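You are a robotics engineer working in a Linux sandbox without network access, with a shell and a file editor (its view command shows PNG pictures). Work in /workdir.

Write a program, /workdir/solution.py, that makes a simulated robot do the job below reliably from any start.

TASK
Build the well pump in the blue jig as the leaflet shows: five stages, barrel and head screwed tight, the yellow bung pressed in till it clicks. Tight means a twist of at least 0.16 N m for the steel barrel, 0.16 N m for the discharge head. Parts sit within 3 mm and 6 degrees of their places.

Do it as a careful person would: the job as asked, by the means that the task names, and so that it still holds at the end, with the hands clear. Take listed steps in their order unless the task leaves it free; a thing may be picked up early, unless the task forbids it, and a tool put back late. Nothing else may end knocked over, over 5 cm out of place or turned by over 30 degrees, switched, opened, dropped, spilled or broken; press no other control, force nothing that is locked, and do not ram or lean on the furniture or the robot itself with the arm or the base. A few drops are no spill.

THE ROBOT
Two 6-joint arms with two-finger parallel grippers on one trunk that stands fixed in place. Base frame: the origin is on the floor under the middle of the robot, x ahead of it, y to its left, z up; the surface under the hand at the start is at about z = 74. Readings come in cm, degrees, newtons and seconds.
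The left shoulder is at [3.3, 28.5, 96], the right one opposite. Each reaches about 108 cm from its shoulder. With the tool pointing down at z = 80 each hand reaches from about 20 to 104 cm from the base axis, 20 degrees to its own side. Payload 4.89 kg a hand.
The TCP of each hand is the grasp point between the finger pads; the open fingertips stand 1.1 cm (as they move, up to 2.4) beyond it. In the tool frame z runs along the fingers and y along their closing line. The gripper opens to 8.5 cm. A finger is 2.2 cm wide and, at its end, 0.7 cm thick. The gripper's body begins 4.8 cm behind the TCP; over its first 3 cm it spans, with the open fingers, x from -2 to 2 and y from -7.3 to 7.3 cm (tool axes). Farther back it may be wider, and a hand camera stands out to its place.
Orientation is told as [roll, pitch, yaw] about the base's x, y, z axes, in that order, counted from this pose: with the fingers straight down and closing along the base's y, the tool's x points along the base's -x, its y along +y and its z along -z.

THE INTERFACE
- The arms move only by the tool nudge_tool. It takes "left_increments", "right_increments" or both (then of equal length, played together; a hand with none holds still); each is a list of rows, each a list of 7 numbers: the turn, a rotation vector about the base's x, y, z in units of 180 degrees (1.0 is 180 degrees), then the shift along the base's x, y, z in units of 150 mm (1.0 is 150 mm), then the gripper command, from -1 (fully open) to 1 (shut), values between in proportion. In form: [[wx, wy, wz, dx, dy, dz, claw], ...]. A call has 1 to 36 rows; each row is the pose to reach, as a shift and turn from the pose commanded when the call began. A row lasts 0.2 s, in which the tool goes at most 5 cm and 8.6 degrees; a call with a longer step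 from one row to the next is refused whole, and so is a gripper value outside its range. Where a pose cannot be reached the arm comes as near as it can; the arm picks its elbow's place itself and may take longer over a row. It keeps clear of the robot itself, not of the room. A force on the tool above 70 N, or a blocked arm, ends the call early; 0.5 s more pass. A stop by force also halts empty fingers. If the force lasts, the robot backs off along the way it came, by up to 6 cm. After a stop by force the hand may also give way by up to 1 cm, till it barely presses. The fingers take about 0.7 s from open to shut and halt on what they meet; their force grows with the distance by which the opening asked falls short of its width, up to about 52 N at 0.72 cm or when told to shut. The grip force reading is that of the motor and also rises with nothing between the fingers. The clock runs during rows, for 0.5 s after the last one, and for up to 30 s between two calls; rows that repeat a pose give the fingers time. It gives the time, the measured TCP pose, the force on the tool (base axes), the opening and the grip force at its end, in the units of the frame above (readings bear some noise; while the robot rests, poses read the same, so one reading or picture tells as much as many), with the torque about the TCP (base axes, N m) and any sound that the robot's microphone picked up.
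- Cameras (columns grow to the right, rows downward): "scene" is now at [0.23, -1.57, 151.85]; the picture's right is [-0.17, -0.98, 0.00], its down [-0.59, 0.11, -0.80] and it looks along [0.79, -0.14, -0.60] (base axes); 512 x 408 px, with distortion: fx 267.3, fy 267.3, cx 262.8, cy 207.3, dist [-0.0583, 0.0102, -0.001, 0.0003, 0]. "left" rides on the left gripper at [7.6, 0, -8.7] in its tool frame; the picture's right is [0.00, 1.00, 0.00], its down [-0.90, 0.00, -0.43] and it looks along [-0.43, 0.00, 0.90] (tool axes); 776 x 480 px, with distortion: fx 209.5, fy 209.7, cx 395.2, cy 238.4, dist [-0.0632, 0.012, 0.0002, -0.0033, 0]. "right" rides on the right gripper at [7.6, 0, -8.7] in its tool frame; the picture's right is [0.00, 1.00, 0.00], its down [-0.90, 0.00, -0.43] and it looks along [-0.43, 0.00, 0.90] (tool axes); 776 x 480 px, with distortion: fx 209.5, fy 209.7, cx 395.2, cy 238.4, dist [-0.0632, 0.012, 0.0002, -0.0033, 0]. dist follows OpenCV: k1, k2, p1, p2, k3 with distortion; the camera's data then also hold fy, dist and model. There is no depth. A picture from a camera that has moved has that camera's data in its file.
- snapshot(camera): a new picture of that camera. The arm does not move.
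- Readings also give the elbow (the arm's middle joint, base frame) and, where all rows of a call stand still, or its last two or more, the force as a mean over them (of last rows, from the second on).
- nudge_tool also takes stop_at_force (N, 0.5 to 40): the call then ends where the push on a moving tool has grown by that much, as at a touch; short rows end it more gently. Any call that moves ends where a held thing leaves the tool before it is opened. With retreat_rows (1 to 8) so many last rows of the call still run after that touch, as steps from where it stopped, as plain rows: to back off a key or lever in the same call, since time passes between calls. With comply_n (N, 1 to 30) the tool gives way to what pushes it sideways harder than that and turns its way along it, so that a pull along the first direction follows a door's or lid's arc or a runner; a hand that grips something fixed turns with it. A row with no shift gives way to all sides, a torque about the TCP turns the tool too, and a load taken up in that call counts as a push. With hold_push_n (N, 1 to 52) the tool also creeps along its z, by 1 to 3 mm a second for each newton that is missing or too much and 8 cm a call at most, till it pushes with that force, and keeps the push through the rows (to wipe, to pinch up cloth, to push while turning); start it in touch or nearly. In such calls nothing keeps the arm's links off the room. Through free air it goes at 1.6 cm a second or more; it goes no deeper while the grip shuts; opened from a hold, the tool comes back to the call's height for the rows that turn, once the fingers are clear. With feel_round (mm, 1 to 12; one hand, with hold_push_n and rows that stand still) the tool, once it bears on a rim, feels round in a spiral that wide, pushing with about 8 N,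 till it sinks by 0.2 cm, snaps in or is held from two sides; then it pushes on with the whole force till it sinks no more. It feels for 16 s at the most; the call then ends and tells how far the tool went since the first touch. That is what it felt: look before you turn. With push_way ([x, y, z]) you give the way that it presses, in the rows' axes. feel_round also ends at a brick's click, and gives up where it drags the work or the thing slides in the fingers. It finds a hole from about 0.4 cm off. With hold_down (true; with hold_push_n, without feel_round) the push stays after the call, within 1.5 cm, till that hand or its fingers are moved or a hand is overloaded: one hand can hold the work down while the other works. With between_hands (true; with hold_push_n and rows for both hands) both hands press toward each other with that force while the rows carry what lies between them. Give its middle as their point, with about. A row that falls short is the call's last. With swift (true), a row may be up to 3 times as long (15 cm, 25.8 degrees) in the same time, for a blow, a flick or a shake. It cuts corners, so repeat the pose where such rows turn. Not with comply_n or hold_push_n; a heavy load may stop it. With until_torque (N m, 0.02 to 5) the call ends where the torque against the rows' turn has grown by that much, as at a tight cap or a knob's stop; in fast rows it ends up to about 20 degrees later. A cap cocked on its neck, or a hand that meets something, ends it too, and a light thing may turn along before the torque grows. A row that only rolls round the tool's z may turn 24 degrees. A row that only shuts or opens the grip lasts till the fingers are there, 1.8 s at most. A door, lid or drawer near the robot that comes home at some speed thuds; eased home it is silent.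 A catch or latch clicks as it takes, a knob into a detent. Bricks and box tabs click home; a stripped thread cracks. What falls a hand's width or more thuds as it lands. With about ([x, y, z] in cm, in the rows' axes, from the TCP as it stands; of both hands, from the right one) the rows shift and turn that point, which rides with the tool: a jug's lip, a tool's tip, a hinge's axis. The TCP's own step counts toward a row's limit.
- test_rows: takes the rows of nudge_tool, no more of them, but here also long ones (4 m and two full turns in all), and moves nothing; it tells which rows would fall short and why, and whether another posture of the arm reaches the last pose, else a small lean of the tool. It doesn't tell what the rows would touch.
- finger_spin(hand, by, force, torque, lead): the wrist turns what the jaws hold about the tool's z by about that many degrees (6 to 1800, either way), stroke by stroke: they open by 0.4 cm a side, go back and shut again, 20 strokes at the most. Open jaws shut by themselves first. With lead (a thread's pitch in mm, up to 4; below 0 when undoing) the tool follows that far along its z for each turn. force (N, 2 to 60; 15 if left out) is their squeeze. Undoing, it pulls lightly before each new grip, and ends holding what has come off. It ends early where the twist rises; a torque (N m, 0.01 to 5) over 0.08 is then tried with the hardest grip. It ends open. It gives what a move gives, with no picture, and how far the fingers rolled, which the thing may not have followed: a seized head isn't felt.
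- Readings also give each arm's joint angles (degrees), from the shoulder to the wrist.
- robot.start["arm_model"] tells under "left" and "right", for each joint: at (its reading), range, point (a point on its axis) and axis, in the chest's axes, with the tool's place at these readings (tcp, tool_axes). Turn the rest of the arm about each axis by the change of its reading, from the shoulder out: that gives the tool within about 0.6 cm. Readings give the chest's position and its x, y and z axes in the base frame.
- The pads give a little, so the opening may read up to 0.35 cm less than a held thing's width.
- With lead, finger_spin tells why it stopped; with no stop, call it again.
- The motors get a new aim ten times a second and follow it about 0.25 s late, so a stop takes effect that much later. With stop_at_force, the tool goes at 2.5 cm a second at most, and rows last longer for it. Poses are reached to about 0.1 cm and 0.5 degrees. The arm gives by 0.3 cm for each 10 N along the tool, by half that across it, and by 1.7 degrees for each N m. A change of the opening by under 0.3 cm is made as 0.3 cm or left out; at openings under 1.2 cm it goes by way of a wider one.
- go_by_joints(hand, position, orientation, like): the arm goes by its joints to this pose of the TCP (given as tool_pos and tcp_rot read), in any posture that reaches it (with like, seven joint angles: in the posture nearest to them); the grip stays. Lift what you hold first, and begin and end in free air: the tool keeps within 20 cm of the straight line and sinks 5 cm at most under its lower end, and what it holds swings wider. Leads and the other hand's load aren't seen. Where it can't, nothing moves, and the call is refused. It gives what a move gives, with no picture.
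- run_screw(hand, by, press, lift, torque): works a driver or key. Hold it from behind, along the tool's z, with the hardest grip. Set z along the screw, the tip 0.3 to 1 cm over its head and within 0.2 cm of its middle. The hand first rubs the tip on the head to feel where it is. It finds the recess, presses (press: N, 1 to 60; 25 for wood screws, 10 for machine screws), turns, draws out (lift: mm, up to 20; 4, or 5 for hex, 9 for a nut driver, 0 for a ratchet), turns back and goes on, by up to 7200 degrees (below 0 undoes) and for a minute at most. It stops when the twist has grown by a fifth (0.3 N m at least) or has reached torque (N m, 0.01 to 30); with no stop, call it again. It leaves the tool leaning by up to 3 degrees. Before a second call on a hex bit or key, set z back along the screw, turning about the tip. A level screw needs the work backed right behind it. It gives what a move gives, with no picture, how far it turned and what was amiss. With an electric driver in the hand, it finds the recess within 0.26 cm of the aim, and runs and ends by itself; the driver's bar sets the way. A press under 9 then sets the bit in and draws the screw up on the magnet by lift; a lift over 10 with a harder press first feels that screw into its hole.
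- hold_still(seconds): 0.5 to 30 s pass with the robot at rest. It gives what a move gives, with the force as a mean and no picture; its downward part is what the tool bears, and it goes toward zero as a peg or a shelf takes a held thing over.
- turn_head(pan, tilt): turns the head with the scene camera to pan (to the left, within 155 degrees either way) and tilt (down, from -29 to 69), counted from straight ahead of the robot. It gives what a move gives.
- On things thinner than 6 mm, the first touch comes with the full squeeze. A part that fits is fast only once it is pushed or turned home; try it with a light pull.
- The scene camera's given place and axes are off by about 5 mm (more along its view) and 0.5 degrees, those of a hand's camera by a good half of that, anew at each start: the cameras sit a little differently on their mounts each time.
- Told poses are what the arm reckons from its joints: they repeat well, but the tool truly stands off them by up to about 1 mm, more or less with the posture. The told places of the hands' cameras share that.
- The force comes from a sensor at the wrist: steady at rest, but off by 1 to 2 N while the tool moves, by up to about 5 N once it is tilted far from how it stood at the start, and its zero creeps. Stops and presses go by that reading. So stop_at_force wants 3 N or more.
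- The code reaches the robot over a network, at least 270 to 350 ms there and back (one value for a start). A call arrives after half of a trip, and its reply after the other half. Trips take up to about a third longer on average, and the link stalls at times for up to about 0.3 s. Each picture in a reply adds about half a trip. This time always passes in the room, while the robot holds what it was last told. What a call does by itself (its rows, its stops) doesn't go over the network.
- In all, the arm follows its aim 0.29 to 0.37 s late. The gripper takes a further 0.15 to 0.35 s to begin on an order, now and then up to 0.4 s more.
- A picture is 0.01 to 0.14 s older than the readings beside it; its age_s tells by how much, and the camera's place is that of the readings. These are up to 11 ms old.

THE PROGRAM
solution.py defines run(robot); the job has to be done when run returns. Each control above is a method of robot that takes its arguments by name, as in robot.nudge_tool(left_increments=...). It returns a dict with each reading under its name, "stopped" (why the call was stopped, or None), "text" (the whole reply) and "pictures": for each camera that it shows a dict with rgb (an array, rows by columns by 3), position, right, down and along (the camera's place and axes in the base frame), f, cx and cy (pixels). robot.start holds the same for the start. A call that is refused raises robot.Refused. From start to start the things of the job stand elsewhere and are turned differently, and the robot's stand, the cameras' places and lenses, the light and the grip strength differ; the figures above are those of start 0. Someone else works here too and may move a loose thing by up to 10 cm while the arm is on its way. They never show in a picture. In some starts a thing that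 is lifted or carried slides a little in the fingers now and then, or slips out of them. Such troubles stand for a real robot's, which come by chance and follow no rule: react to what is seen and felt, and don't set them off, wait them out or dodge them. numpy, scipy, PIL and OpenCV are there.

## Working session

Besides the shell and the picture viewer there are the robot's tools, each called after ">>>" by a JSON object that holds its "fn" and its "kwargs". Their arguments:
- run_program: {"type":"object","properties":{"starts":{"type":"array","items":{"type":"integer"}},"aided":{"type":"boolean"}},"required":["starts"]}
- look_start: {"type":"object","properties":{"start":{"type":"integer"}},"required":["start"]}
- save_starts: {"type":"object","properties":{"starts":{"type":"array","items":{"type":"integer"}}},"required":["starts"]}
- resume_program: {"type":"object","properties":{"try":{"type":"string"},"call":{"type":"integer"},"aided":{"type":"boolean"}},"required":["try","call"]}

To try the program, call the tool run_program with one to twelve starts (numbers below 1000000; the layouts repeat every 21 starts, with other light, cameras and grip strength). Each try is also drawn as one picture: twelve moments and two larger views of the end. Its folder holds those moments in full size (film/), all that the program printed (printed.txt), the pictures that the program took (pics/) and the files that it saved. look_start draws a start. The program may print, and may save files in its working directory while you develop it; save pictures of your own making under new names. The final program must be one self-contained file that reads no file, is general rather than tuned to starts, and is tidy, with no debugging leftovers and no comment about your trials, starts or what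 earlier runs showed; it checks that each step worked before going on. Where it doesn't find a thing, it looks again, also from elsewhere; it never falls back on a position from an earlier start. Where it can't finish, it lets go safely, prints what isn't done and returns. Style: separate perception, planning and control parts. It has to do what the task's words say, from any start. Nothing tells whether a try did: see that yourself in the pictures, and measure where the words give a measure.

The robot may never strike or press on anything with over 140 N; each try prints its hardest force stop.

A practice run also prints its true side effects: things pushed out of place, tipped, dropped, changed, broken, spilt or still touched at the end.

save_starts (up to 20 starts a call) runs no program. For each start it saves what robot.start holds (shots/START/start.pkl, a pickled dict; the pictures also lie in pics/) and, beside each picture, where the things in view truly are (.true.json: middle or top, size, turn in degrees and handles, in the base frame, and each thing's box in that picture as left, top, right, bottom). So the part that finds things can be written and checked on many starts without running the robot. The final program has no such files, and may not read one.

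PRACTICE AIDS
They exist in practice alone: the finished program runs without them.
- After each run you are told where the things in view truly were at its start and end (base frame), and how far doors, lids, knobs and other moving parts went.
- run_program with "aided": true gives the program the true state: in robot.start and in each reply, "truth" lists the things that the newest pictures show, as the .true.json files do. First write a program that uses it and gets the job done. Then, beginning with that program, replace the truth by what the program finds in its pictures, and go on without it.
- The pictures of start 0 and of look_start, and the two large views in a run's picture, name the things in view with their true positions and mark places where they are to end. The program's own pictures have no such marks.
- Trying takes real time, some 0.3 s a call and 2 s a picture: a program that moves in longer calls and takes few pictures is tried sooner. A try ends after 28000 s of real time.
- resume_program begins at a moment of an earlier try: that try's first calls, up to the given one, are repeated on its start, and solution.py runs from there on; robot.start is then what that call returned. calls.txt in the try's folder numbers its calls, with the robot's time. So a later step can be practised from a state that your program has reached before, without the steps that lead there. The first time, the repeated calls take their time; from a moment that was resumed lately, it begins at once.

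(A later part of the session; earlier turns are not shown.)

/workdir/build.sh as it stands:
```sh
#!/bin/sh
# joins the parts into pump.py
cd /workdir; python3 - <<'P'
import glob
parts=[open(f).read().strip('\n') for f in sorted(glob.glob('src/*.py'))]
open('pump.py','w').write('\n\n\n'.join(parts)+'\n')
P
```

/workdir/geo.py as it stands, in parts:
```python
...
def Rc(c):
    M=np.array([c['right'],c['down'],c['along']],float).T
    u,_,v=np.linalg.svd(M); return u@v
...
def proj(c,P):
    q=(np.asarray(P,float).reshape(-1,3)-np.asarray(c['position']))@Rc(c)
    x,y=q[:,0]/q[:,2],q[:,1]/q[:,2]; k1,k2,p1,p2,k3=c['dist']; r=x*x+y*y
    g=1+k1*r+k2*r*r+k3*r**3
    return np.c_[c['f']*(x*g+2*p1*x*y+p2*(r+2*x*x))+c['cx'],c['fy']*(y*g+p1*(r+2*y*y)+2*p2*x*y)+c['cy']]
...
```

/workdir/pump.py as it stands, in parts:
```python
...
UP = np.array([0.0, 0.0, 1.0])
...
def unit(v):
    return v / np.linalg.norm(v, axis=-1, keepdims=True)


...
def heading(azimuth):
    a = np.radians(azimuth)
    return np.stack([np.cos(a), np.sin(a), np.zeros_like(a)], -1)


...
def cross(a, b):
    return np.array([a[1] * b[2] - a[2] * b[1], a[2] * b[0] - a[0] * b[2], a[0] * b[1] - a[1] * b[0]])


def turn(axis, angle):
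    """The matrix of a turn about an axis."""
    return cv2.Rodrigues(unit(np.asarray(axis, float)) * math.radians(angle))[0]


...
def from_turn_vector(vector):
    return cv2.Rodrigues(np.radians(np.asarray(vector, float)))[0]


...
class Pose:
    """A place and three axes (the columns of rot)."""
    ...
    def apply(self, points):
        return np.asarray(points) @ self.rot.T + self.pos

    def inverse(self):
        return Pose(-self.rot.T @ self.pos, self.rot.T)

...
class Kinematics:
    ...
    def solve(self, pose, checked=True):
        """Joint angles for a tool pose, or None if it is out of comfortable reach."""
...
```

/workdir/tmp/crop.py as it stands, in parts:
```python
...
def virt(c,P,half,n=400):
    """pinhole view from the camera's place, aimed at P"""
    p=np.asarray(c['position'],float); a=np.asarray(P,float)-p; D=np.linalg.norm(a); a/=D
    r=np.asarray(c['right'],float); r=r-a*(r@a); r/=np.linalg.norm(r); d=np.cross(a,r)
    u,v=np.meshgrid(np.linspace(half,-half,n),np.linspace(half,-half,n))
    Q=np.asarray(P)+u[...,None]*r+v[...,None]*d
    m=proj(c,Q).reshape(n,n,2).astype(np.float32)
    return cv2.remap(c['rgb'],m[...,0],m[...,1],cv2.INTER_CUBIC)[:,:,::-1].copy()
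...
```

View /workdir/tmp/a.png

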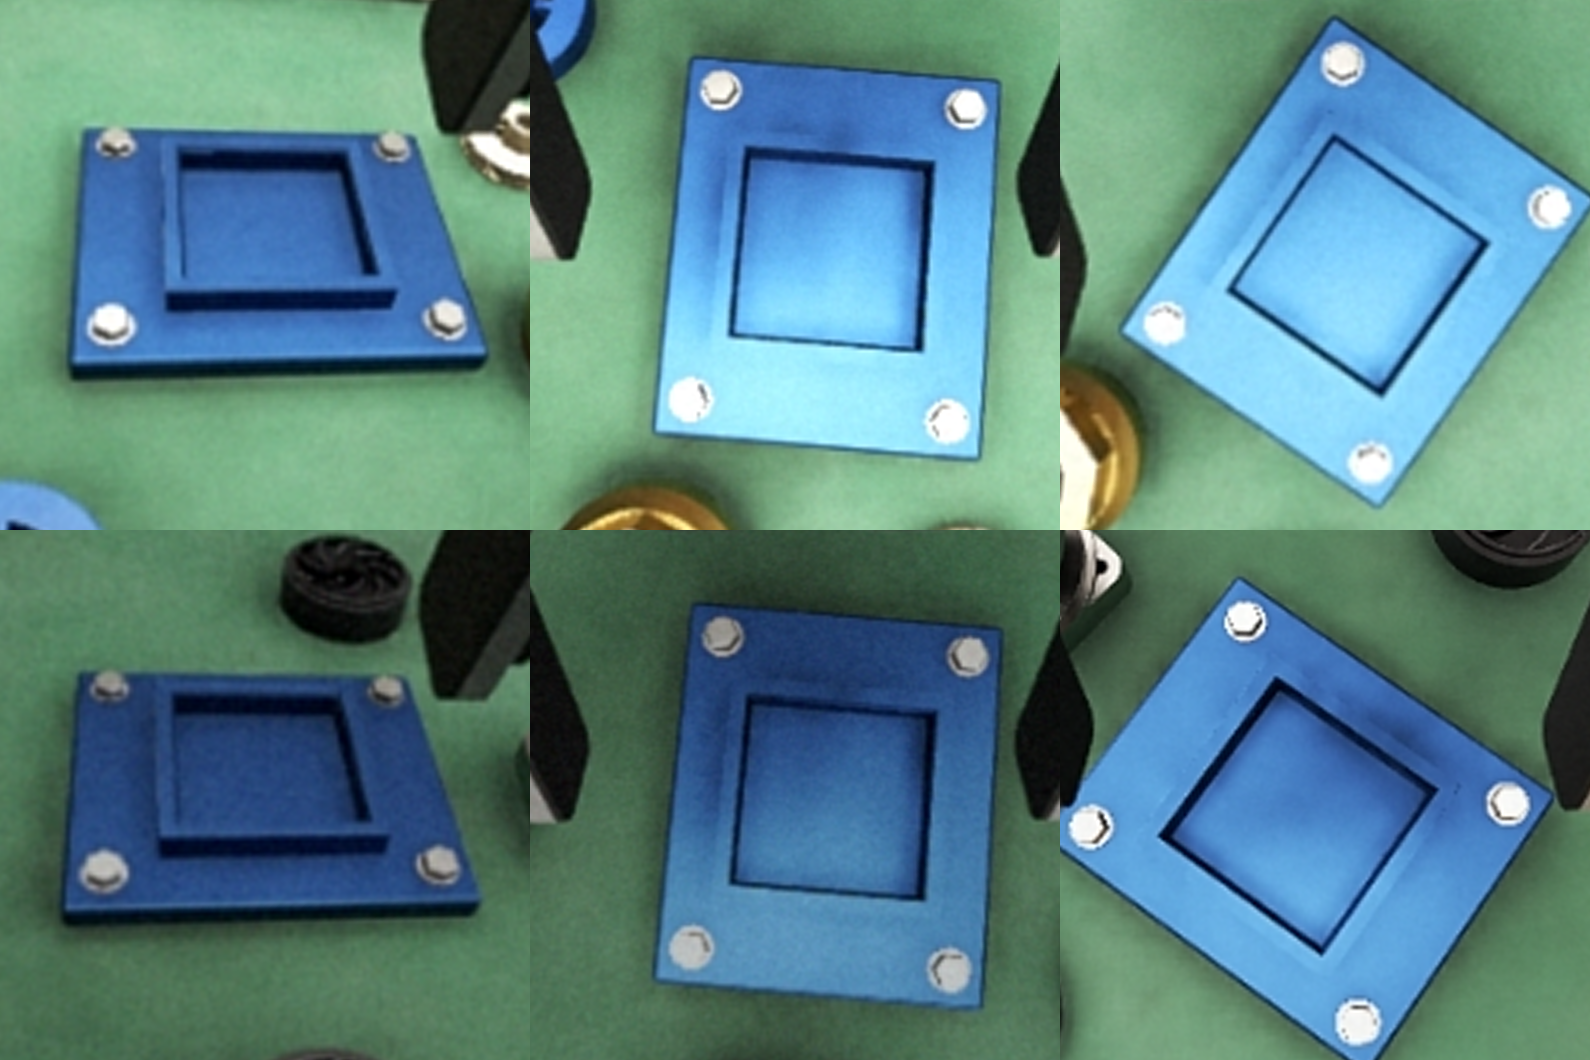

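```bash
cd /workdir; cat > src/c1_view.py <<'E'
# ======================================================================================
# Perception
# ======================================================================================


class View:
    """A picture of a hand camera, with the pose of the tool that it was taken from."""
    MOUNT = Pose(np.array([7.6, 0.0, -8.7]), turn([0, 1, 0], -25.46) @ turn(UP, 90))

    def __init__(self, picture, tool, gap, mount=np.zeros(6)):
        self.rgb = picture["rgb"].astype(np.float32)
        self.focal = np.array([picture["f"], picture.get("fy", picture["f"])])
        self.centre = np.array([picture["cx"], picture["cy"]])
        self.dist = np.array(picture.get("dist", np.zeros(5)), float)
        self.tool, self.gap = tool, gap
        self.set_mount(mount)
        self.clear = self._clear_of_gripper()

    def set_mount(self, correction):
        self.camera = self.tool @ Pose(correction[:3], from_turn_vector(correction[3:])) @ self.MOUNT

    def project(self, points):
        local = (points - self.camera.pos) @ self.camera.rot
        depth = np.maximum(local[..., 2], 0.3 * np.linalg.norm(local, axis=-1))
        x, y = local[..., 0] / depth, local[..., 1] / depth
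        k1, k2, p1, p2, k3 = self.dist
        r2 = x * x + y * y
        radial = 1 + r2 * (k1 + r2 * (k2 + r2 * k3))
        bent = np.stack([x * radial + 2 * p1 * x * y + p2 * (r2 + 2 * x * x),
                         y * radial + p1 * (r2 + 2 * y * y) + 2 * p2 * x * y], -1)
        return bent * self.focal + self.centre

    @staticmethod
    def read(image, pixels):
        """The image's values at pixels of any array shape."""
        flat = np.asarray(pixels, np.float32).reshape(-1, 2)
        grid = np.pad(flat, ((0, -len(flat) % 512), (0, 0))).reshape(-1, 512, 2)
        values = cv2.remap(image, grid, None, cv2.INTER_LINEAR)
        return values.reshape(-1, *image.shape[2:])[:len(flat)].reshape(*pixels.shape[:-1], *image.shape[2:])

    def sees(self, pixels):
        return self.read(self.clear, pixels) > 0.99

    def _clear_of_gripper(self):
        mask = np.ones(self.rgb.shape[:2], np.float32)
        for solid in gripper_solids(self.gap):
            pixels = self.project(self.tool.apply(solid)).astype(np.float32)
            cv2.fillConvexPoly(mask, cv2.convexHull(pixels).round().astype(np.int32), 0.0)
        return cv2.erode(mask, np.ones((7, 7)), borderValue=0)


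@dataclass
class Outline:
    """Edge points of a thing. Going `out` across an edge, the mix `colour` of red, green and blue falls."""
    points: np.ndarray
    along: np.ndarray
    out: np.ndarray
    colour: np.ndarray

    @staticmethod
    def join(outlines):
        return Outline(*(np.concatenate([getattr(o, name) for o in outlines])
                         for name in ("points", "along", "out", "colour")))

    @staticmethod
    def circle(radius, height, colour, count=48):
        out = heading(np.arange(count) * 360.0 / count)
        return Outline(out * radius + UP * height, np.cross(UP, out), out, np.tile(colour, (count, 1)))

    @staticmethod
    def polygon(corners, colour, count=12, trim=0.08):
        """Corners run anticlockwise, seen from above."""
        share = np.linspace(trim, 1 - trim, count)[:, None]
        sides = []
        for a, b in zip(corners, np.roll(corners, -1, 0)):
            along = np.tile(unit(b - a), (count, 1))
            sides.append(Outline(a + share * (b - a), along, np.cross(along, UP), np.tile(colour, (count, 1))))
        return Outline.join(sides)

    def only(self, keep):
        return Outline(self.points[keep], self.along[keep], self.out[keep], self.colour[keep])

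    def facing(self, eye):
        """The sine of the angle under which the wall below each edge point is seen from the eye."""
        return np.sum(unit(eye - self.points) * self.out, 1)

    def drawn(self, view, pose):
        """Pixels of the points and the outward normals in the picture."""
        pixels = view.project(pose.apply(self.points))
        along = unit(view.project(pose.apply(self.points + 0.01 * self.along)) - pixels)
        out = view.project(pose.apply(self.points + 0.01 * self.out)) - pixels
        normals = along[:, ::-1] * [1, -1]
        return pixels, normals * np.sign(np.sum(normals * out, 1))[:, None]


def edge_strength(view, outline, pixels, normals):
    """The relative fall of each point's colour mix across the edge; pixels may have leading axes."""
    inner, outer = view.read(view.rgb, pixels - 0.9 * normals), view.read(view.rgb, pixels + 0.9 * normals)
    return np.sum((inner - outer) * outline.colour, -1)


def best_shift(view, outline, pose, reach):
    """The shift in the picture, up to reach pixels, that lays the outline best on edges."""
    pixels, normals = outline.drawn(view, pose)
    steps = np.arange(-math.ceil(reach), math.ceil(reach) + 1.0)
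    shifts = np.stack(np.meshgrid(steps, steps), -1).reshape(-1, 2)
    shifts = shifts[np.linalg.norm(shifts, axis=1) <= reach + 0.5]
    spots = pixels + shifts[:, None]
    score = np.sum(np.tanh(edge_strength(view, outline, spots, normals) / 40) * view.sees(spots), 1)
    return shifts[np.argmax(score)]


def find_edges(view, outline, pose, reach, shift=0.0):
    """Where the edges lie, within reach pixels of the outline: which points, their pixels and normals."""
    pixels, normals = outline.drawn(view, pose)
    offsets = np.arange(-reach - 0.5, reach + 0.51, 0.5)
    along = normals[:, ::-1] * [1, -1]
    spots = pixels + shift + offsets[:, None, None] * normals
    strength = sum(edge_strength(view, outline, spots + side * along, normals) for side in (-1, 0, 1)) / 3
    peak = np.argmax(strength * (1 - 0.3 * (offsets / offsets[-1]) ** 2)[:, None], 0)
    index, inner = np.arange(len(peak)), np.clip(peak, 1, len(offsets) - 2)
    before, top, after = (strength[inner + k, index] for k in (-1, 0, 1))
    fine = np.clip(0.5 * (before - after) / np.minimum(before - 2 * top + after, -1e-3), -1, 1)
    found = pixels + shift + (offsets[inner] + 0.5 * fine)[:, None] * normals
    good = (peak == inner) & (top > 7) & view.sees(found)
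    return good, found[good], normals[good]


def robust_solve(residuals, start, sigma, middle=None):
    """Least squares on pixel residuals, with outliers faded out and a normal prior on each parameter."""
    x, middle = np.array(start, float), np.zeros(len(start)) if middle is None else middle
    for _ in range(4):
        r = residuals(x)
        jacobian = np.stack([(residuals(x + 1e-3 * e) - r) / 1e-3 for e in np.eye(len(x))], 1)
        scale = max(0.45, 1.5 * np.median(np.abs(r))) if len(r) else 1.0
        weight = 1 / (1 + (r / scale) ** 2) ** 1.5
        normal = jacobian.T @ (jacobian * weight[:, None]) + np.diag(1 / np.square(sigma))
        x -= np.linalg.solve(normal, jacobian.T @ (weight * r) + (x - middle) / np.square(sigma))
    return x
E
cat > src/b_shapes.py <<'E'
# ======================================================================================
# Shapes of the gripper and of the work
# ======================================================================================

BENCH = 74.0
PAD_HALF_WIDTH = 1.1


def tip_length(gap):
    """How far the fingertips stand beyond the TCP at this opening."""
    return float(np.interp(gap, [0, 1.5, 3.3, 4.4, 5.5, 6.0, 7.0, 8.5], [2.36, 2.38, 2.27, 2.14, 1.95, 1.84, 1.54, 1.03]))


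def slab(half_width, section):
    """Corners of a solid that has this (y, z) section and reaches half_width to either side in x."""
    return np.array([[side * half_width, y, z] for side in (-1, 1) for y, z in section])


def gripper_solids(gap):
    """Convex solids, by their corners in tool axes, that cover the fingers and the palm."""
    pad, tip = gap / 2, tip_length(gap)
    solids = [slab(2.0, [(-2.4, -4.8), (2.4, -4.8), (4.2, -7.5), (4.2, -9.0), (-4.2, -9.0), (-4.2, -7.5)])]
    for mirror in ([1, 1, 1], [1, -1, 1]):
        solids.append(slab(PAD_HALF_WIDTH, [(pad, tip), (pad + 0.75, tip), (pad + 1.4, tip - 3.9), (pad, tip - 3.9)]) * mirror)
        solids.append(slab(1.95, [(pad + 0.2, tip - 3.9), (pad + 2.9, tip - 3.9), (7.3, -9.0), (0.5, -8.0)]) * mirror)
    return solids


def rectangle(half_x, half_y, height):
    return np.array([[half_x, half_y, height], [-half_x, half_y, height],
                     [-half_x, -half_y, height], [half_x, -half_y, height]])
E
./build.sh; cat > tmp/cal.py <<'E'
import sys,pickle; sys.path.insert(0,'/workdir')
from pump import *
import geo
np.set_printoptions(precision=3,suppress=True,linewidth=200)
def load(s,mode='A'):
    D=pickle.load(open('data/s%d.pkl'%s,'rb')); V=[]
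    for c in D['views']:
        tool=Pose(*c['tool'])
        if mode=='B': tool=Pose(np.array(c['position']),geo.Rc(c))@View.MOUNT.inverse()
        v=View(c,tool,8.52); v.tag=c['tag']; v.hand=c['hand']; V.append(v)
    jy=[t for t in D['truth'] if t['name']=='pump shaft'][0]['centre'][1]-25
    return V,jy,D['truth']
BL=np.array([0,0,1.])
def model(d):
    a=Outline.polygon(rectangle(d[0],d[1],0),BL,16); b=Outline.polygon(rectangle(d[2],d[2],d[3]),-BL,10)
    return a,b
def calib(V,jy,dims,sd):
    x=np.r_[np.zeros(6),85.3,jy,74.8,0,dims,0]; x0=x.copy()
    def pose(x): return Pose(x[6:9],turn(UP,x[9]))
    for it,reach in enumerate((2,2,1.5,1.5)):
        obs=[]
        for v in V:
            v.set_mount(x[:6]); a,b=model(x[10:14]); eye=pose(x).inverse().apply(v.camera.pos)
            keep=np.r_[np.ones(len(a.points),bool),-b.facing(eye)*x[13]*209/np.linalg.norm(eye)>1.5]
            o=Outline.join([a,b]).only(keep)
            sh=best_shift(v,o,pose(x),16) if it==0 else 0
            g,f,n=find_edges(v,o,pose(x),reach,sh); obs.append((np.flatnonzero(keep)[g],f,n))
        def res(x,split=False):
            o=Outline.join(model(x[10:14])); out=[]
            for v,(i,f,n) in zip(V,obs):
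                v.set_mount(x[:6]); out.append(np.sum((v.project(pose(x).apply(o.points[i]))-f)*n,1)+x[14]*o.colour[i,2])
            return out if split else np.concatenate(out)
        for _ in range(2): x=robust_solve(res,x,np.r_[[.3]*3,[.3]*3,5,5,5,5,[sd]*4,1],x0)
    r=res(x,True)
    return x,[np.sqrt(np.mean(np.minimum(q**2,1))) for q in r],[len(q) for q in r]
if __name__=='__main__':
  for mode in 'AB':
    print(mode); X=[]
    for s in (0,1,2,6,7,21):
        V,jy,_=load(s,mode)
        for h in ('left','right'):
            x,r,n=calib([v for v in V if v.hand==h and v.tag=='calib'],jy,[5.2,6.2,3.07,.7],1); X.append(x)
            print(s,h[0],x,np.round(np.mean(r),3),np.round(max(r),2),min(n))
E
python3 tmp/cal.py
```

```text
A
0 l [ 0.329  0.162  0.252 -0.416  0.291  0.133 85.926 -5.042 74.745 -0.006  5.147  6.15   2.93   1.004 -0.613] 0.174 0.37 51
0 r [-0.232 -0.175 -0.071 -0.231 -0.093 -0.125 85.964 -5.084 74.586 -0.057  5.184  6.193  2.946  0.985 -0.59 ] 0.233 0.46 61
1 l [ 0.271  0.041  0.498 -0.104  0.254  0.102 85.963  4.955 74.771 -0.126  5.129  6.132  2.956  0.957 -0.455] 0.179 0.38 50
1 r [-0.011  0.002  0.176  0.212 -0.278  0.203 85.985  4.996 74.809  0.071  5.136  6.137  2.944  1.021 -0.361] 0.208 0.51 60
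2 l [ 0.202 -0.017 -0.474 -0.133 -0.381 -0.107 85.951 -0.011 74.715 -0.158  5.13   6.166  2.935  1.016 -0.4  ] 0.274 0.46 55
2 r [ 0.265 -0.043 -0.132 -0.175 -0.225  0.042 86.061 -0.069 74.961 -0.055  5.069  6.09   2.933  0.972 -0.23 ] 0.229 0.51 52
6 l [ -0.038   0.051   0.128  -0.346  -0.138   0.169  86.017 -10.094  74.685  -0.107   5.128   6.181   2.863   1.179  -0.342] 0.272 0.49 64
6 r [-0.022  0.078 -0.095  0.078 -0.098 -0.116 85.957 -9.995 74.639  0.091  5.121  6.171  2.914  1.011 -0.445] 0.233 0.55 62
7 l [ 0.116 -0.028 -0.052 -0.043 -0.127 -0.321 85.988 -0.06  74.66  -0.096  5.174  6.229  2.926  1.021 -0.615] 0.252 0.48 62
7 r [ 0.167 -0.134 -0.506 -0.024  0.11  -0.093 85.946 -0.119 74.687 -0.116  5.115  6.162  2.95   0.974 -0.3  ] 0.266 0.55 59
21 l [ 0.011  0.181  0.043 -0.068 -0.085 -0.315 86.012 -5.02  74.754 -0.042  5.132  6.155  2.911  1.068 -0.522] 0.218 0.44 61
21 r [ 0.252  0.148  0.322  0.071 -0.058 -0.473 86.028 -5.05  74.837  0.012  5.097  6.121  2.93   1.012 -0.247] 0.21 0.52 52
B
0 l [ 0.328  0.183  0.221 -0.406  0.283  0.217 85.936 -4.931 74.776 -0.059  5.174  6.181  2.942  0.98  -0.694] 0.196 0.46 50
0 r [-0.323 -0.172 -0.065 -0.293 -0.039 -0.205 85.907 -5.113 74.57   0.006  5.166  6.174  2.937  0.995 -0.541] 0.212 0.47 61
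1 l [ 0.208  0.033  0.466 -0.108  0.347  0.147 85.993  5.002 74.839 -0.231  5.154  6.159  2.96   0.921 -0.61 ] 0.191 0.47 50
1 r [-0.039 -0.004  0.187  0.153 -0.228  0.223 85.854  5.051 74.722  0.005  5.143  6.147  2.944  1.006 -0.387] 0.22 0.53 58
2 l [ 0.196 -0.063 -0.514 -0.128 -0.302 -0.211 86.097  0.024 74.75   0.013  5.163  6.204  2.923  1.028 -0.521] 0.233 0.39 55
2 r [ 0.334 -0.013 -0.14  -0.068 -0.359  0.122 86.047 -0.087 74.808 -0.018  5.128  6.155  2.942  0.951 -0.445] 0.222 0.46 52
6 l [ -0.028   0.063   0.081  -0.21   -0.227   0.041  85.934 -10.117  74.826   0.068   5.139   6.19    2.828   1.2    -0.407] 0.28 0.49 62
6 r [-0.028  0.054 -0.186 -0.019  0.012 -0.023 86.037 -9.994 74.636 -0.036  5.135  6.189  2.906  1.006 -0.511] 0.236 0.53 63
7 l [ 0.065 -0.019 -0.092 -0.014 -0.08  -0.244 85.963 -0.021 74.806  0.017  5.14   6.193  2.927  1.025 -0.467] 0.251 0.53 62
7 r [ 0.131 -0.159 -0.485 -0.13   0.125 -0.036 85.838 -0.155 74.608 -0.075  5.118  6.166  2.941  0.998 -0.295] 0.267 0.58 53
21 l [ 0.003  0.217 -0.016 -0.045 -0.187 -0.196 86.    -4.979 74.944 -0.134  5.096  6.114  2.911  1.104 -0.346] 0.231 0.45 61
21 r [ 0.273  0.179  0.285  0.103 -0.101 -0.323 86.041 -5.144 74.754 -0.079  5.132  6.158  2.934  1.014 -0.379] 0.223 0.51 52
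```

```bash
cd /workdir; cat > tmp/dims.py <<'E'
import sys; sys.path.insert(0,'/workdir/tmp')
from cal import *
V,jy,_=load(0); M={}
for h in ('left','right'): M[h]=calib([v for v in V if v.hand==h and v.tag=='calib'],jy,[5.14,6.16,2.93,1],.02)[0][:6]
L=pickle.load(open('runs/005_start0/looks.pkl','rb'))
def view(k,h):
    c=L[k]; p,R=c['tool']
    cam=Pose(np.array(c['position']),geo.Rc(c))
    ref=[v for v in V if v.hand==h][0]; c0=[q for q in pickle.load(open('data/s0.pkl','rb'))['views'] if q['hand']==h][0]
    rel=Pose(np.array(c0['position']),geo.Rc(c0)).inverse()@ref.tool
    return View(c,cam@rel,8.52,M[h])
R_=np.array([1,0,0.]);G_=np.array([0,1,0.]);B_=np.array([0,0,1.])
def circ(vs,c,r,z,col,when=None,sz=1):
    x=np.array([*c,r,z]); x0=x.copy()
    for it,reach in enumerate((3,2,1.5,1.5)):
        obs=[]
        for v in vs:
            o=Outline.circle(x[2],x[3],col,64); P=Pose(np.array([x[0],x[1],74.])); f=o.facing(v.camera.pos-P.pos)
            keep=np.ones(64,bool) if when is None else (f<0.02 if when=='far' else f>0.05)
            if keep.sum()==0: obs.append((np.zeros(0,int),np.zeros((0,2)),np.zeros((0,2)))); continue
            g,f,n=find_edges(v,o.only(keep),P,reach); obs.append((np.flatnonzero(keep)[g],f,n))
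        def res(x):
            o=Outline.circle(x[2],x[3],col,64)
            return np.concatenate([np.sum((v.project(o.points[i]+[x[0],x[1],74])-f)*n,1) for v,(i,f,n) in zip(vs,obs) if len(i)])
        x=robust_solve(res,x,[1,1,1,sz],x0)
    r=res(x); return x.round(2),len(r),np.median(np.abs(r)).round(2)
for name,h,c,cs in [
 ('imp','left',(82.4,33.4),[(2.2,.8,R_),(1.17,.8,-R_),(.8,1.6,R_),(.56,1.6,-R_),(2.2,0,R_-G_,'near')]),
 ('poppet','left',(72.8,32.6),[(2,.3,R_-G_,'far'),(2,.3,R_),(1.3,1.9,R_)]),
 ('housing','left',(81.4,21.5),[(2.85,4.9,R_),(2.6,5.2,R_),(1.1,5.2,-R_)]),
 ('bush','left',(74.6,11.4),[(.72,1.4,R_),(.45,1.4,-R_)]),
 ('seat','left',(74.5,2.5),[(2.75,1.1,B_-G_,'far'),(2.75,1.1,B_),(1.7,1.1,-B_),(1.1,2,B_),(.8,2,-B_)]),
 ('diff','right',(68.8,-22.2),[(2.75,1.7,R_-G_,'far'),(2.75,1.7,-G_,'far'),(2.75,0,-G_,'near'),(.87,1.2,G_-R_),(2.35,1.95,-R_)]),
 ('band','right',(81.3,-25.9),[(3,2,R_),(2.78,2,-R_)]),
 ('head','right',(81.3,-15.4),[(1.3,4.4,-R_),(2.35,4.4,R_),(3,2,R_-G_,'far')]),
 ('bung','right',(88.8,-51.2),[(1.8,.8,R_),(1.0,2.2,R_)]),
 ]:
    vs=[view(name+str(i),h) for i in (0,1)]
    for q in cs: print(name,q[:2],*circ(vs,c,*q))
E
python3 tmp/dims.py
```

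```text
imp (2.2, 0.8) [82.35 33.32  2.22  0.79] 128 0.16
imp (1.17, 0.8) [82.35 33.32  1.18  0.88] 124 0.16
imp (0.8, 1.6) [82.35 33.31  0.8   1.57] 105 0.12
imp (0.56, 1.6) [82.35 33.32  0.55  1.58] 128 0.23
imp (2.2, 0) [82.37 33.33  2.2  -0.02] 26 0.13
poppet (2, 0.3) [72.74 32.57  2.    0.42] 88 0.1
poppet (2, 0.3) [72.72 32.53  1.98  0.4 ] 115 0.39
poppet (1.3, 1.9) [72.73 32.58  1.25  1.95] 128 0.13
housing (2.85, 4.9) [81.4  21.49  2.75  5.  ] 124 0.08
housing (2.6, 5.2) [81.4  21.49  2.75  5.  ] 124 0.08
housing (1.1, 5.2) [81.4  21.5   1.12  5.27] 128 0.12
bush (0.72, 1.4) [74.52 11.3   0.68  1.42] 128 0.15
bush (0.45, 1.4) [74.51 11.31  0.44  1.47] 128 0.14
seat (2.75, 1.1) [74.47  2.45  2.74  1.22] 103 0.08
seat (2.75, 1.1) [74.49  2.45  2.71  1.21] 128 0.22
seat (1.7, 1.1) [74.47  2.46  1.67  1.26] 124 0.07
seat (1.1, 2) [74.48  2.43  1.08  1.94] 114 0.27
seat (0.8, 2) [74.48  2.46  0.76  2.05] 128 0.07
diff (2.75, 1.7) [ 68.67 -22.23   2.74   1.63] 103 0.11
diff (2.75, 1.7) [ 68.67 -22.22   2.76   1.56] 101 0.17
diff (2.75, 0) [ 68.71 -22.24   2.73  -0.06] 24 0.07Traceback (most recent call last):
  File "/workdir/tmp/dims.py", line 39, in <module>
    for q in cs: print(name,q[:2],*circ(vs,c,*q))
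                                   ~~~~^^^^^^^^^
  File "/workdir/tmp/dims.py", line 25, in circ
    x=robust_solve(res,x,[1,1,1,sz],x0)
  File "/workdir/pump.py", line 262, in robust_solve
    r = residuals(x)
  File "/workdir/tmp/dims.py", line 24, in res
    return np.concatenate([np.sum((v.project(o.points[i]+[x[0],x[1],74])-f)*n,1) for v,(i,f,n) in zip(vs,obs) if len(i)])
           ~~~~~~~~~~~~~~^^^^^^^^^^^^^^^^^^^^^^^^^^^^^^^^^^^^^^^^^^^^^^^^^^^^^^^^^^^^^^^^^^^^^^^^^^^^^^^^^^^^^^^^^^^^^^^^
ValueError: need at least one array to concatenate
```

```bash
cd /workdir; sed -i 's/return np.concatenate(\[np.sum((v.project(o.points\[i\]+/return np.concatenate([np.zeros(1)]+[np.sum((v.project(o.points[i]+/; s/(.87,1.2,G_-R_)/(.87,1.2,R_)/' tmp/dims.py; python3 tmp/dims.py | tail -10; python3 - <<'E'
import sys; sys.path.insert(0,'/workdir/tmp')
from crop import *
D=pickle.load(open('data/s28.pkl','rb'))['views']; E=pickle.load(open('data/s3.pkl','rb'))['views'];F=pickle.load(open('data/s2.pkl','rb'))['views']
ims=[D[1]['rgb'],D[2]['rgb'],E[12]['rgb'],F[13]['rgb']]
ims=[i[:330,:,::-1] for i in ims]
cv2.imwrite('tmp/a.png',np.vstack([np.hstack(ims[:2]),np.hstack(ims[2:])]))
E
```

```text
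diff (2.75, 0) [ 68.71 -22.24   2.73  -0.06] 25 0.07
diff (0.87, 1.2) [ 68.86 -22.27   1.09   1.18] 34 0.44
diff (2.35, 1.95) [ 68.66 -22.23   2.3    1.96] 117 0.15
band (3, 2) [ 81.19 -26.01   3.01   1.91] 129 0.15
band (2.78, 2) [ 81.18 -26.01   2.75   1.92] 129 0.16
head (1.3, 4.4) [ 81.27 -15.52   1.38   4.28] 129 0.15
head (2.35, 4.4) [ 81.28 -15.52   2.31   4.25] 125 0.41
head (3, 2) [ 81.28 -15.51   2.99   2.17] 82 0.18
bung (1.8, 0.8) [ 89.08 -51.38   1.84   0.76] 129 0.08
bung (1.0, 2.2) [ 89.08 -51.38   0.96   1.95] 121 0.18
```

View /workdir/tmp/a.png

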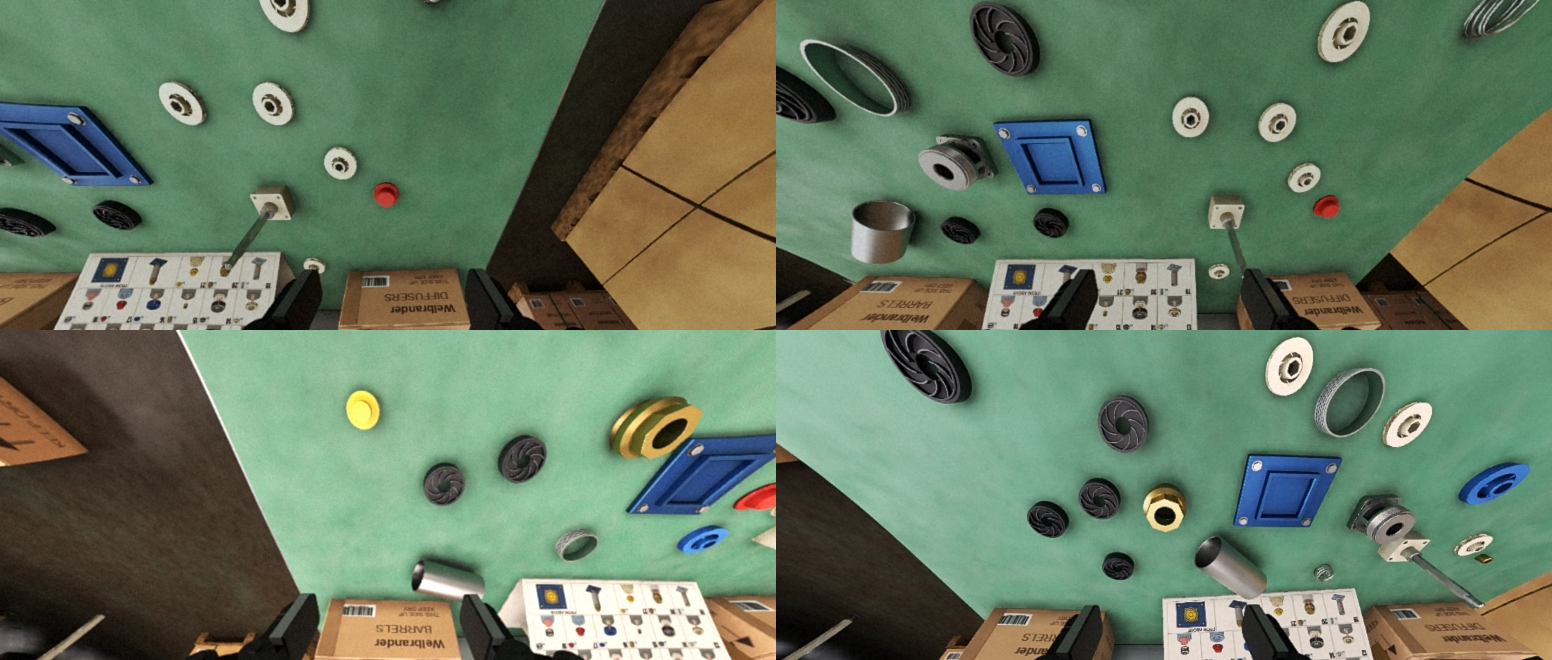

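```bash
cd /workdir; python3 - <<'E'
import sys; sys.path.insert(0,'/workdir/tmp')
from crop import *
ims=[];im2=[]
SP={0:(94.7,25.7),1:(75,42),2:(99,14),3:(88.7,31),4:(89,55),5:(77,21.5),6:(65,25),7:(71.1,47.6),8:(69.5,53),9:(78,35.5)}
for s in range(10):
    D=pickle.load(open('data/s%d.pkl'%s,'rb'))
    print(s,[(t['name'],t['tilt'],t['size'],t['foot_top_z']) for t in D['truth'] if t['tilt']!=0])
    b=[t for t in D['truth'] if t['name']=='bronze bush'][0]['centre']
    for P,L in ((b,ims),([*SP[s],75],im2)):
        c=min([v for v in D['views'] if v['tag']=='survey' and 10<proj(v,P)[0,1]<255],key=lambda v:np.linalg.norm(v['position']-P))
        L.append(virt(c,P,4,160))
cv2.imwrite('tmp/a.png',np.vstack([np.hstack(ims),np.hstack(im2)]))
E
```

```text
0 []
1 []
2 []
3 []
4 []
5 []
6 []
7 []
8 []
9 []
```

View /workdir/tmp/a.png

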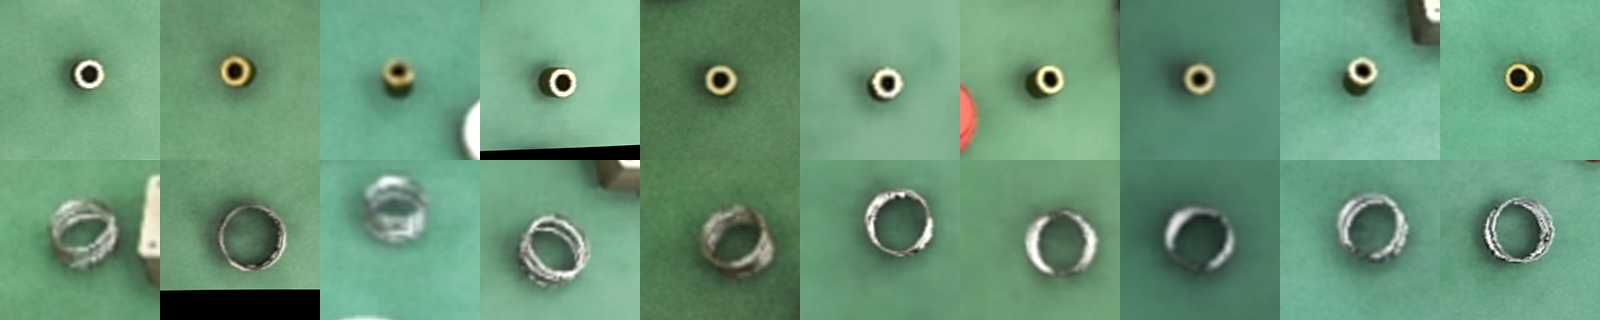

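```bash
cd /workdir; cat > tmp/col.py <<'E'
import sys; sys.path.insert(0,'/workdir/tmp')
from cal import *
from collections import defaultdict
S=defaultdict(list)
RG={'stage impeller':(1.7,.85),'stage diffuser':(1.7,1.8),'valve seat':(2.2,1.2),'valve poppet':(.7,1.9),'suction housing':(1.9,5.2),'bronze bush':(.58,1.4),'strainer band':(2.88,2)}
for s in (0,1,2,3,4,5,6,7,8,9,21,28):
    V,jy,T=load(s)
    for h in ('left','right'):
        m=calib([v for v in V if v.hand==h and v.tag=='calib'],jy,[5.14,6.16,2.93,1],.02)[0][:6]
        for v in V:
            if v.hand!=h: continue
            v.set_mount(m)
            x,y=np.meshgrid(np.arange(63,100,1.),np.arange(-50,50,1.)); P=np.stack([x,y,0*x+74],-1).reshape(-1,3)
            px=v.project(P); ok=v.sees(px)&(np.linalg.norm(P[:,:2]-v.camera.pos[:2],axis=1)<25); tab=np.median(v.read(v.rgb,px[ok]),0)
            def f(c):
                c=np.log(c+8)-np.log(tab+8); return np.c_[c[:,0]-c[:,1],c[:,2]-c[:,1],c[:,1]]
            lt=np.log(tab+8); S['raw'].append([lt[0]-lt[1],lt[2]-lt[1],lt[1]])
            for t in T:
                if t['name'] not in RG: continue
                c=np.array([*t['centre'][:2],74]); r,z=RG[t['name']]
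                if np.linalg.norm(c[:2]-v.camera.pos[:2])>22: continue
                px=v.project(c+Outline.circle(r,z,[0,0,0]).points)
                if v.sees(px).all(): S[t['name']].append(np.median(f(v.read(v.rgb,px)),0))
                if t['name']=='stage diffuser':
                    px=v.project(c+Outline.circle(3.4,0,[0,0,0]).points)
                    if v.sees(px).all(): S['shadow'].append(np.median(f(v.read(v.rgb,px)),0))
                if t['name']=='strainer band':
                    px=v.project(c+Outline.circle(1,1,[0,0,0]).points)
                    if v.sees(px).all(): S['inband'].append(np.median(f(v.read(v.rgb,px)),0))
for k,a in S.items(): print('%16s'%k,len(a),*[np.percentile(np.array(a)[:,i],[1,10,50,90,99]).round(2) for i in range(3)])
E
python3 tmp/col.py
```

```text
             raw 264 [-0.52 -0.45 -0.37 -0.33 -0.3 ] [-0.34 -0.28 -0.21 -0.14 -0.12] [4.79 4.93 5.15 5.28 5.4 ]
  stage impeller 239 [0.31 0.34 0.39 0.45 0.52] [0.07 0.12 0.17 0.23 0.32] [0.21 0.31 0.41 0.52 0.63]
    valve poppet 42 [0.89 1.04 1.3  1.52 1.58] [0.02 0.04 0.08 0.12 0.15] [-0.8  -0.76 -0.6  -0.34 -0.22]
 suction housing 80 [0.34 0.35 0.38 0.45 0.5 ] [0.11 0.13 0.2  0.25 0.33] [-0.12 -0.01  0.34  0.52  0.63]
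     bronze bush 75 [0.3  0.32 0.39 0.47 0.53] [-0.28 -0.23 -0.16  0.08  0.16] [-0.3  -0.2   0.09  0.32  0.42]
      valve seat 89 [-0.24 -0.2  -0.14 -0.01  0.03] [0.49 0.53 0.61 0.75 0.8 ] [-0.23 -0.15 -0.09  0.01  0.08]
  stage diffuser 223 [0.33 0.36 0.39 0.42 0.44] [0.17 0.19 0.22 0.24 0.26] [-1.26 -1.14 -0.92 -0.72 -0.61]
          shadow 201 [-0.03 -0.01  0.03  0.07  0.09] [-0.06 -0.03 -0.01  0.02  0.03] [-0.39 -0.32 -0.23 -0.17 -0.1 ]
   strainer band 96 [0.19 0.26 0.32 0.41 0.43] [0.07 0.12 0.16 0.21 0.28] [-0.02  0.08  0.26  0.41  0.52]
          inband 104 [-0.02  0.03  0.07  0.11  0.15] [-0.06 -0.04 -0.    0.03  0.05] [-0.57 -0.49 -0.4  -0.28 -0.21]
```

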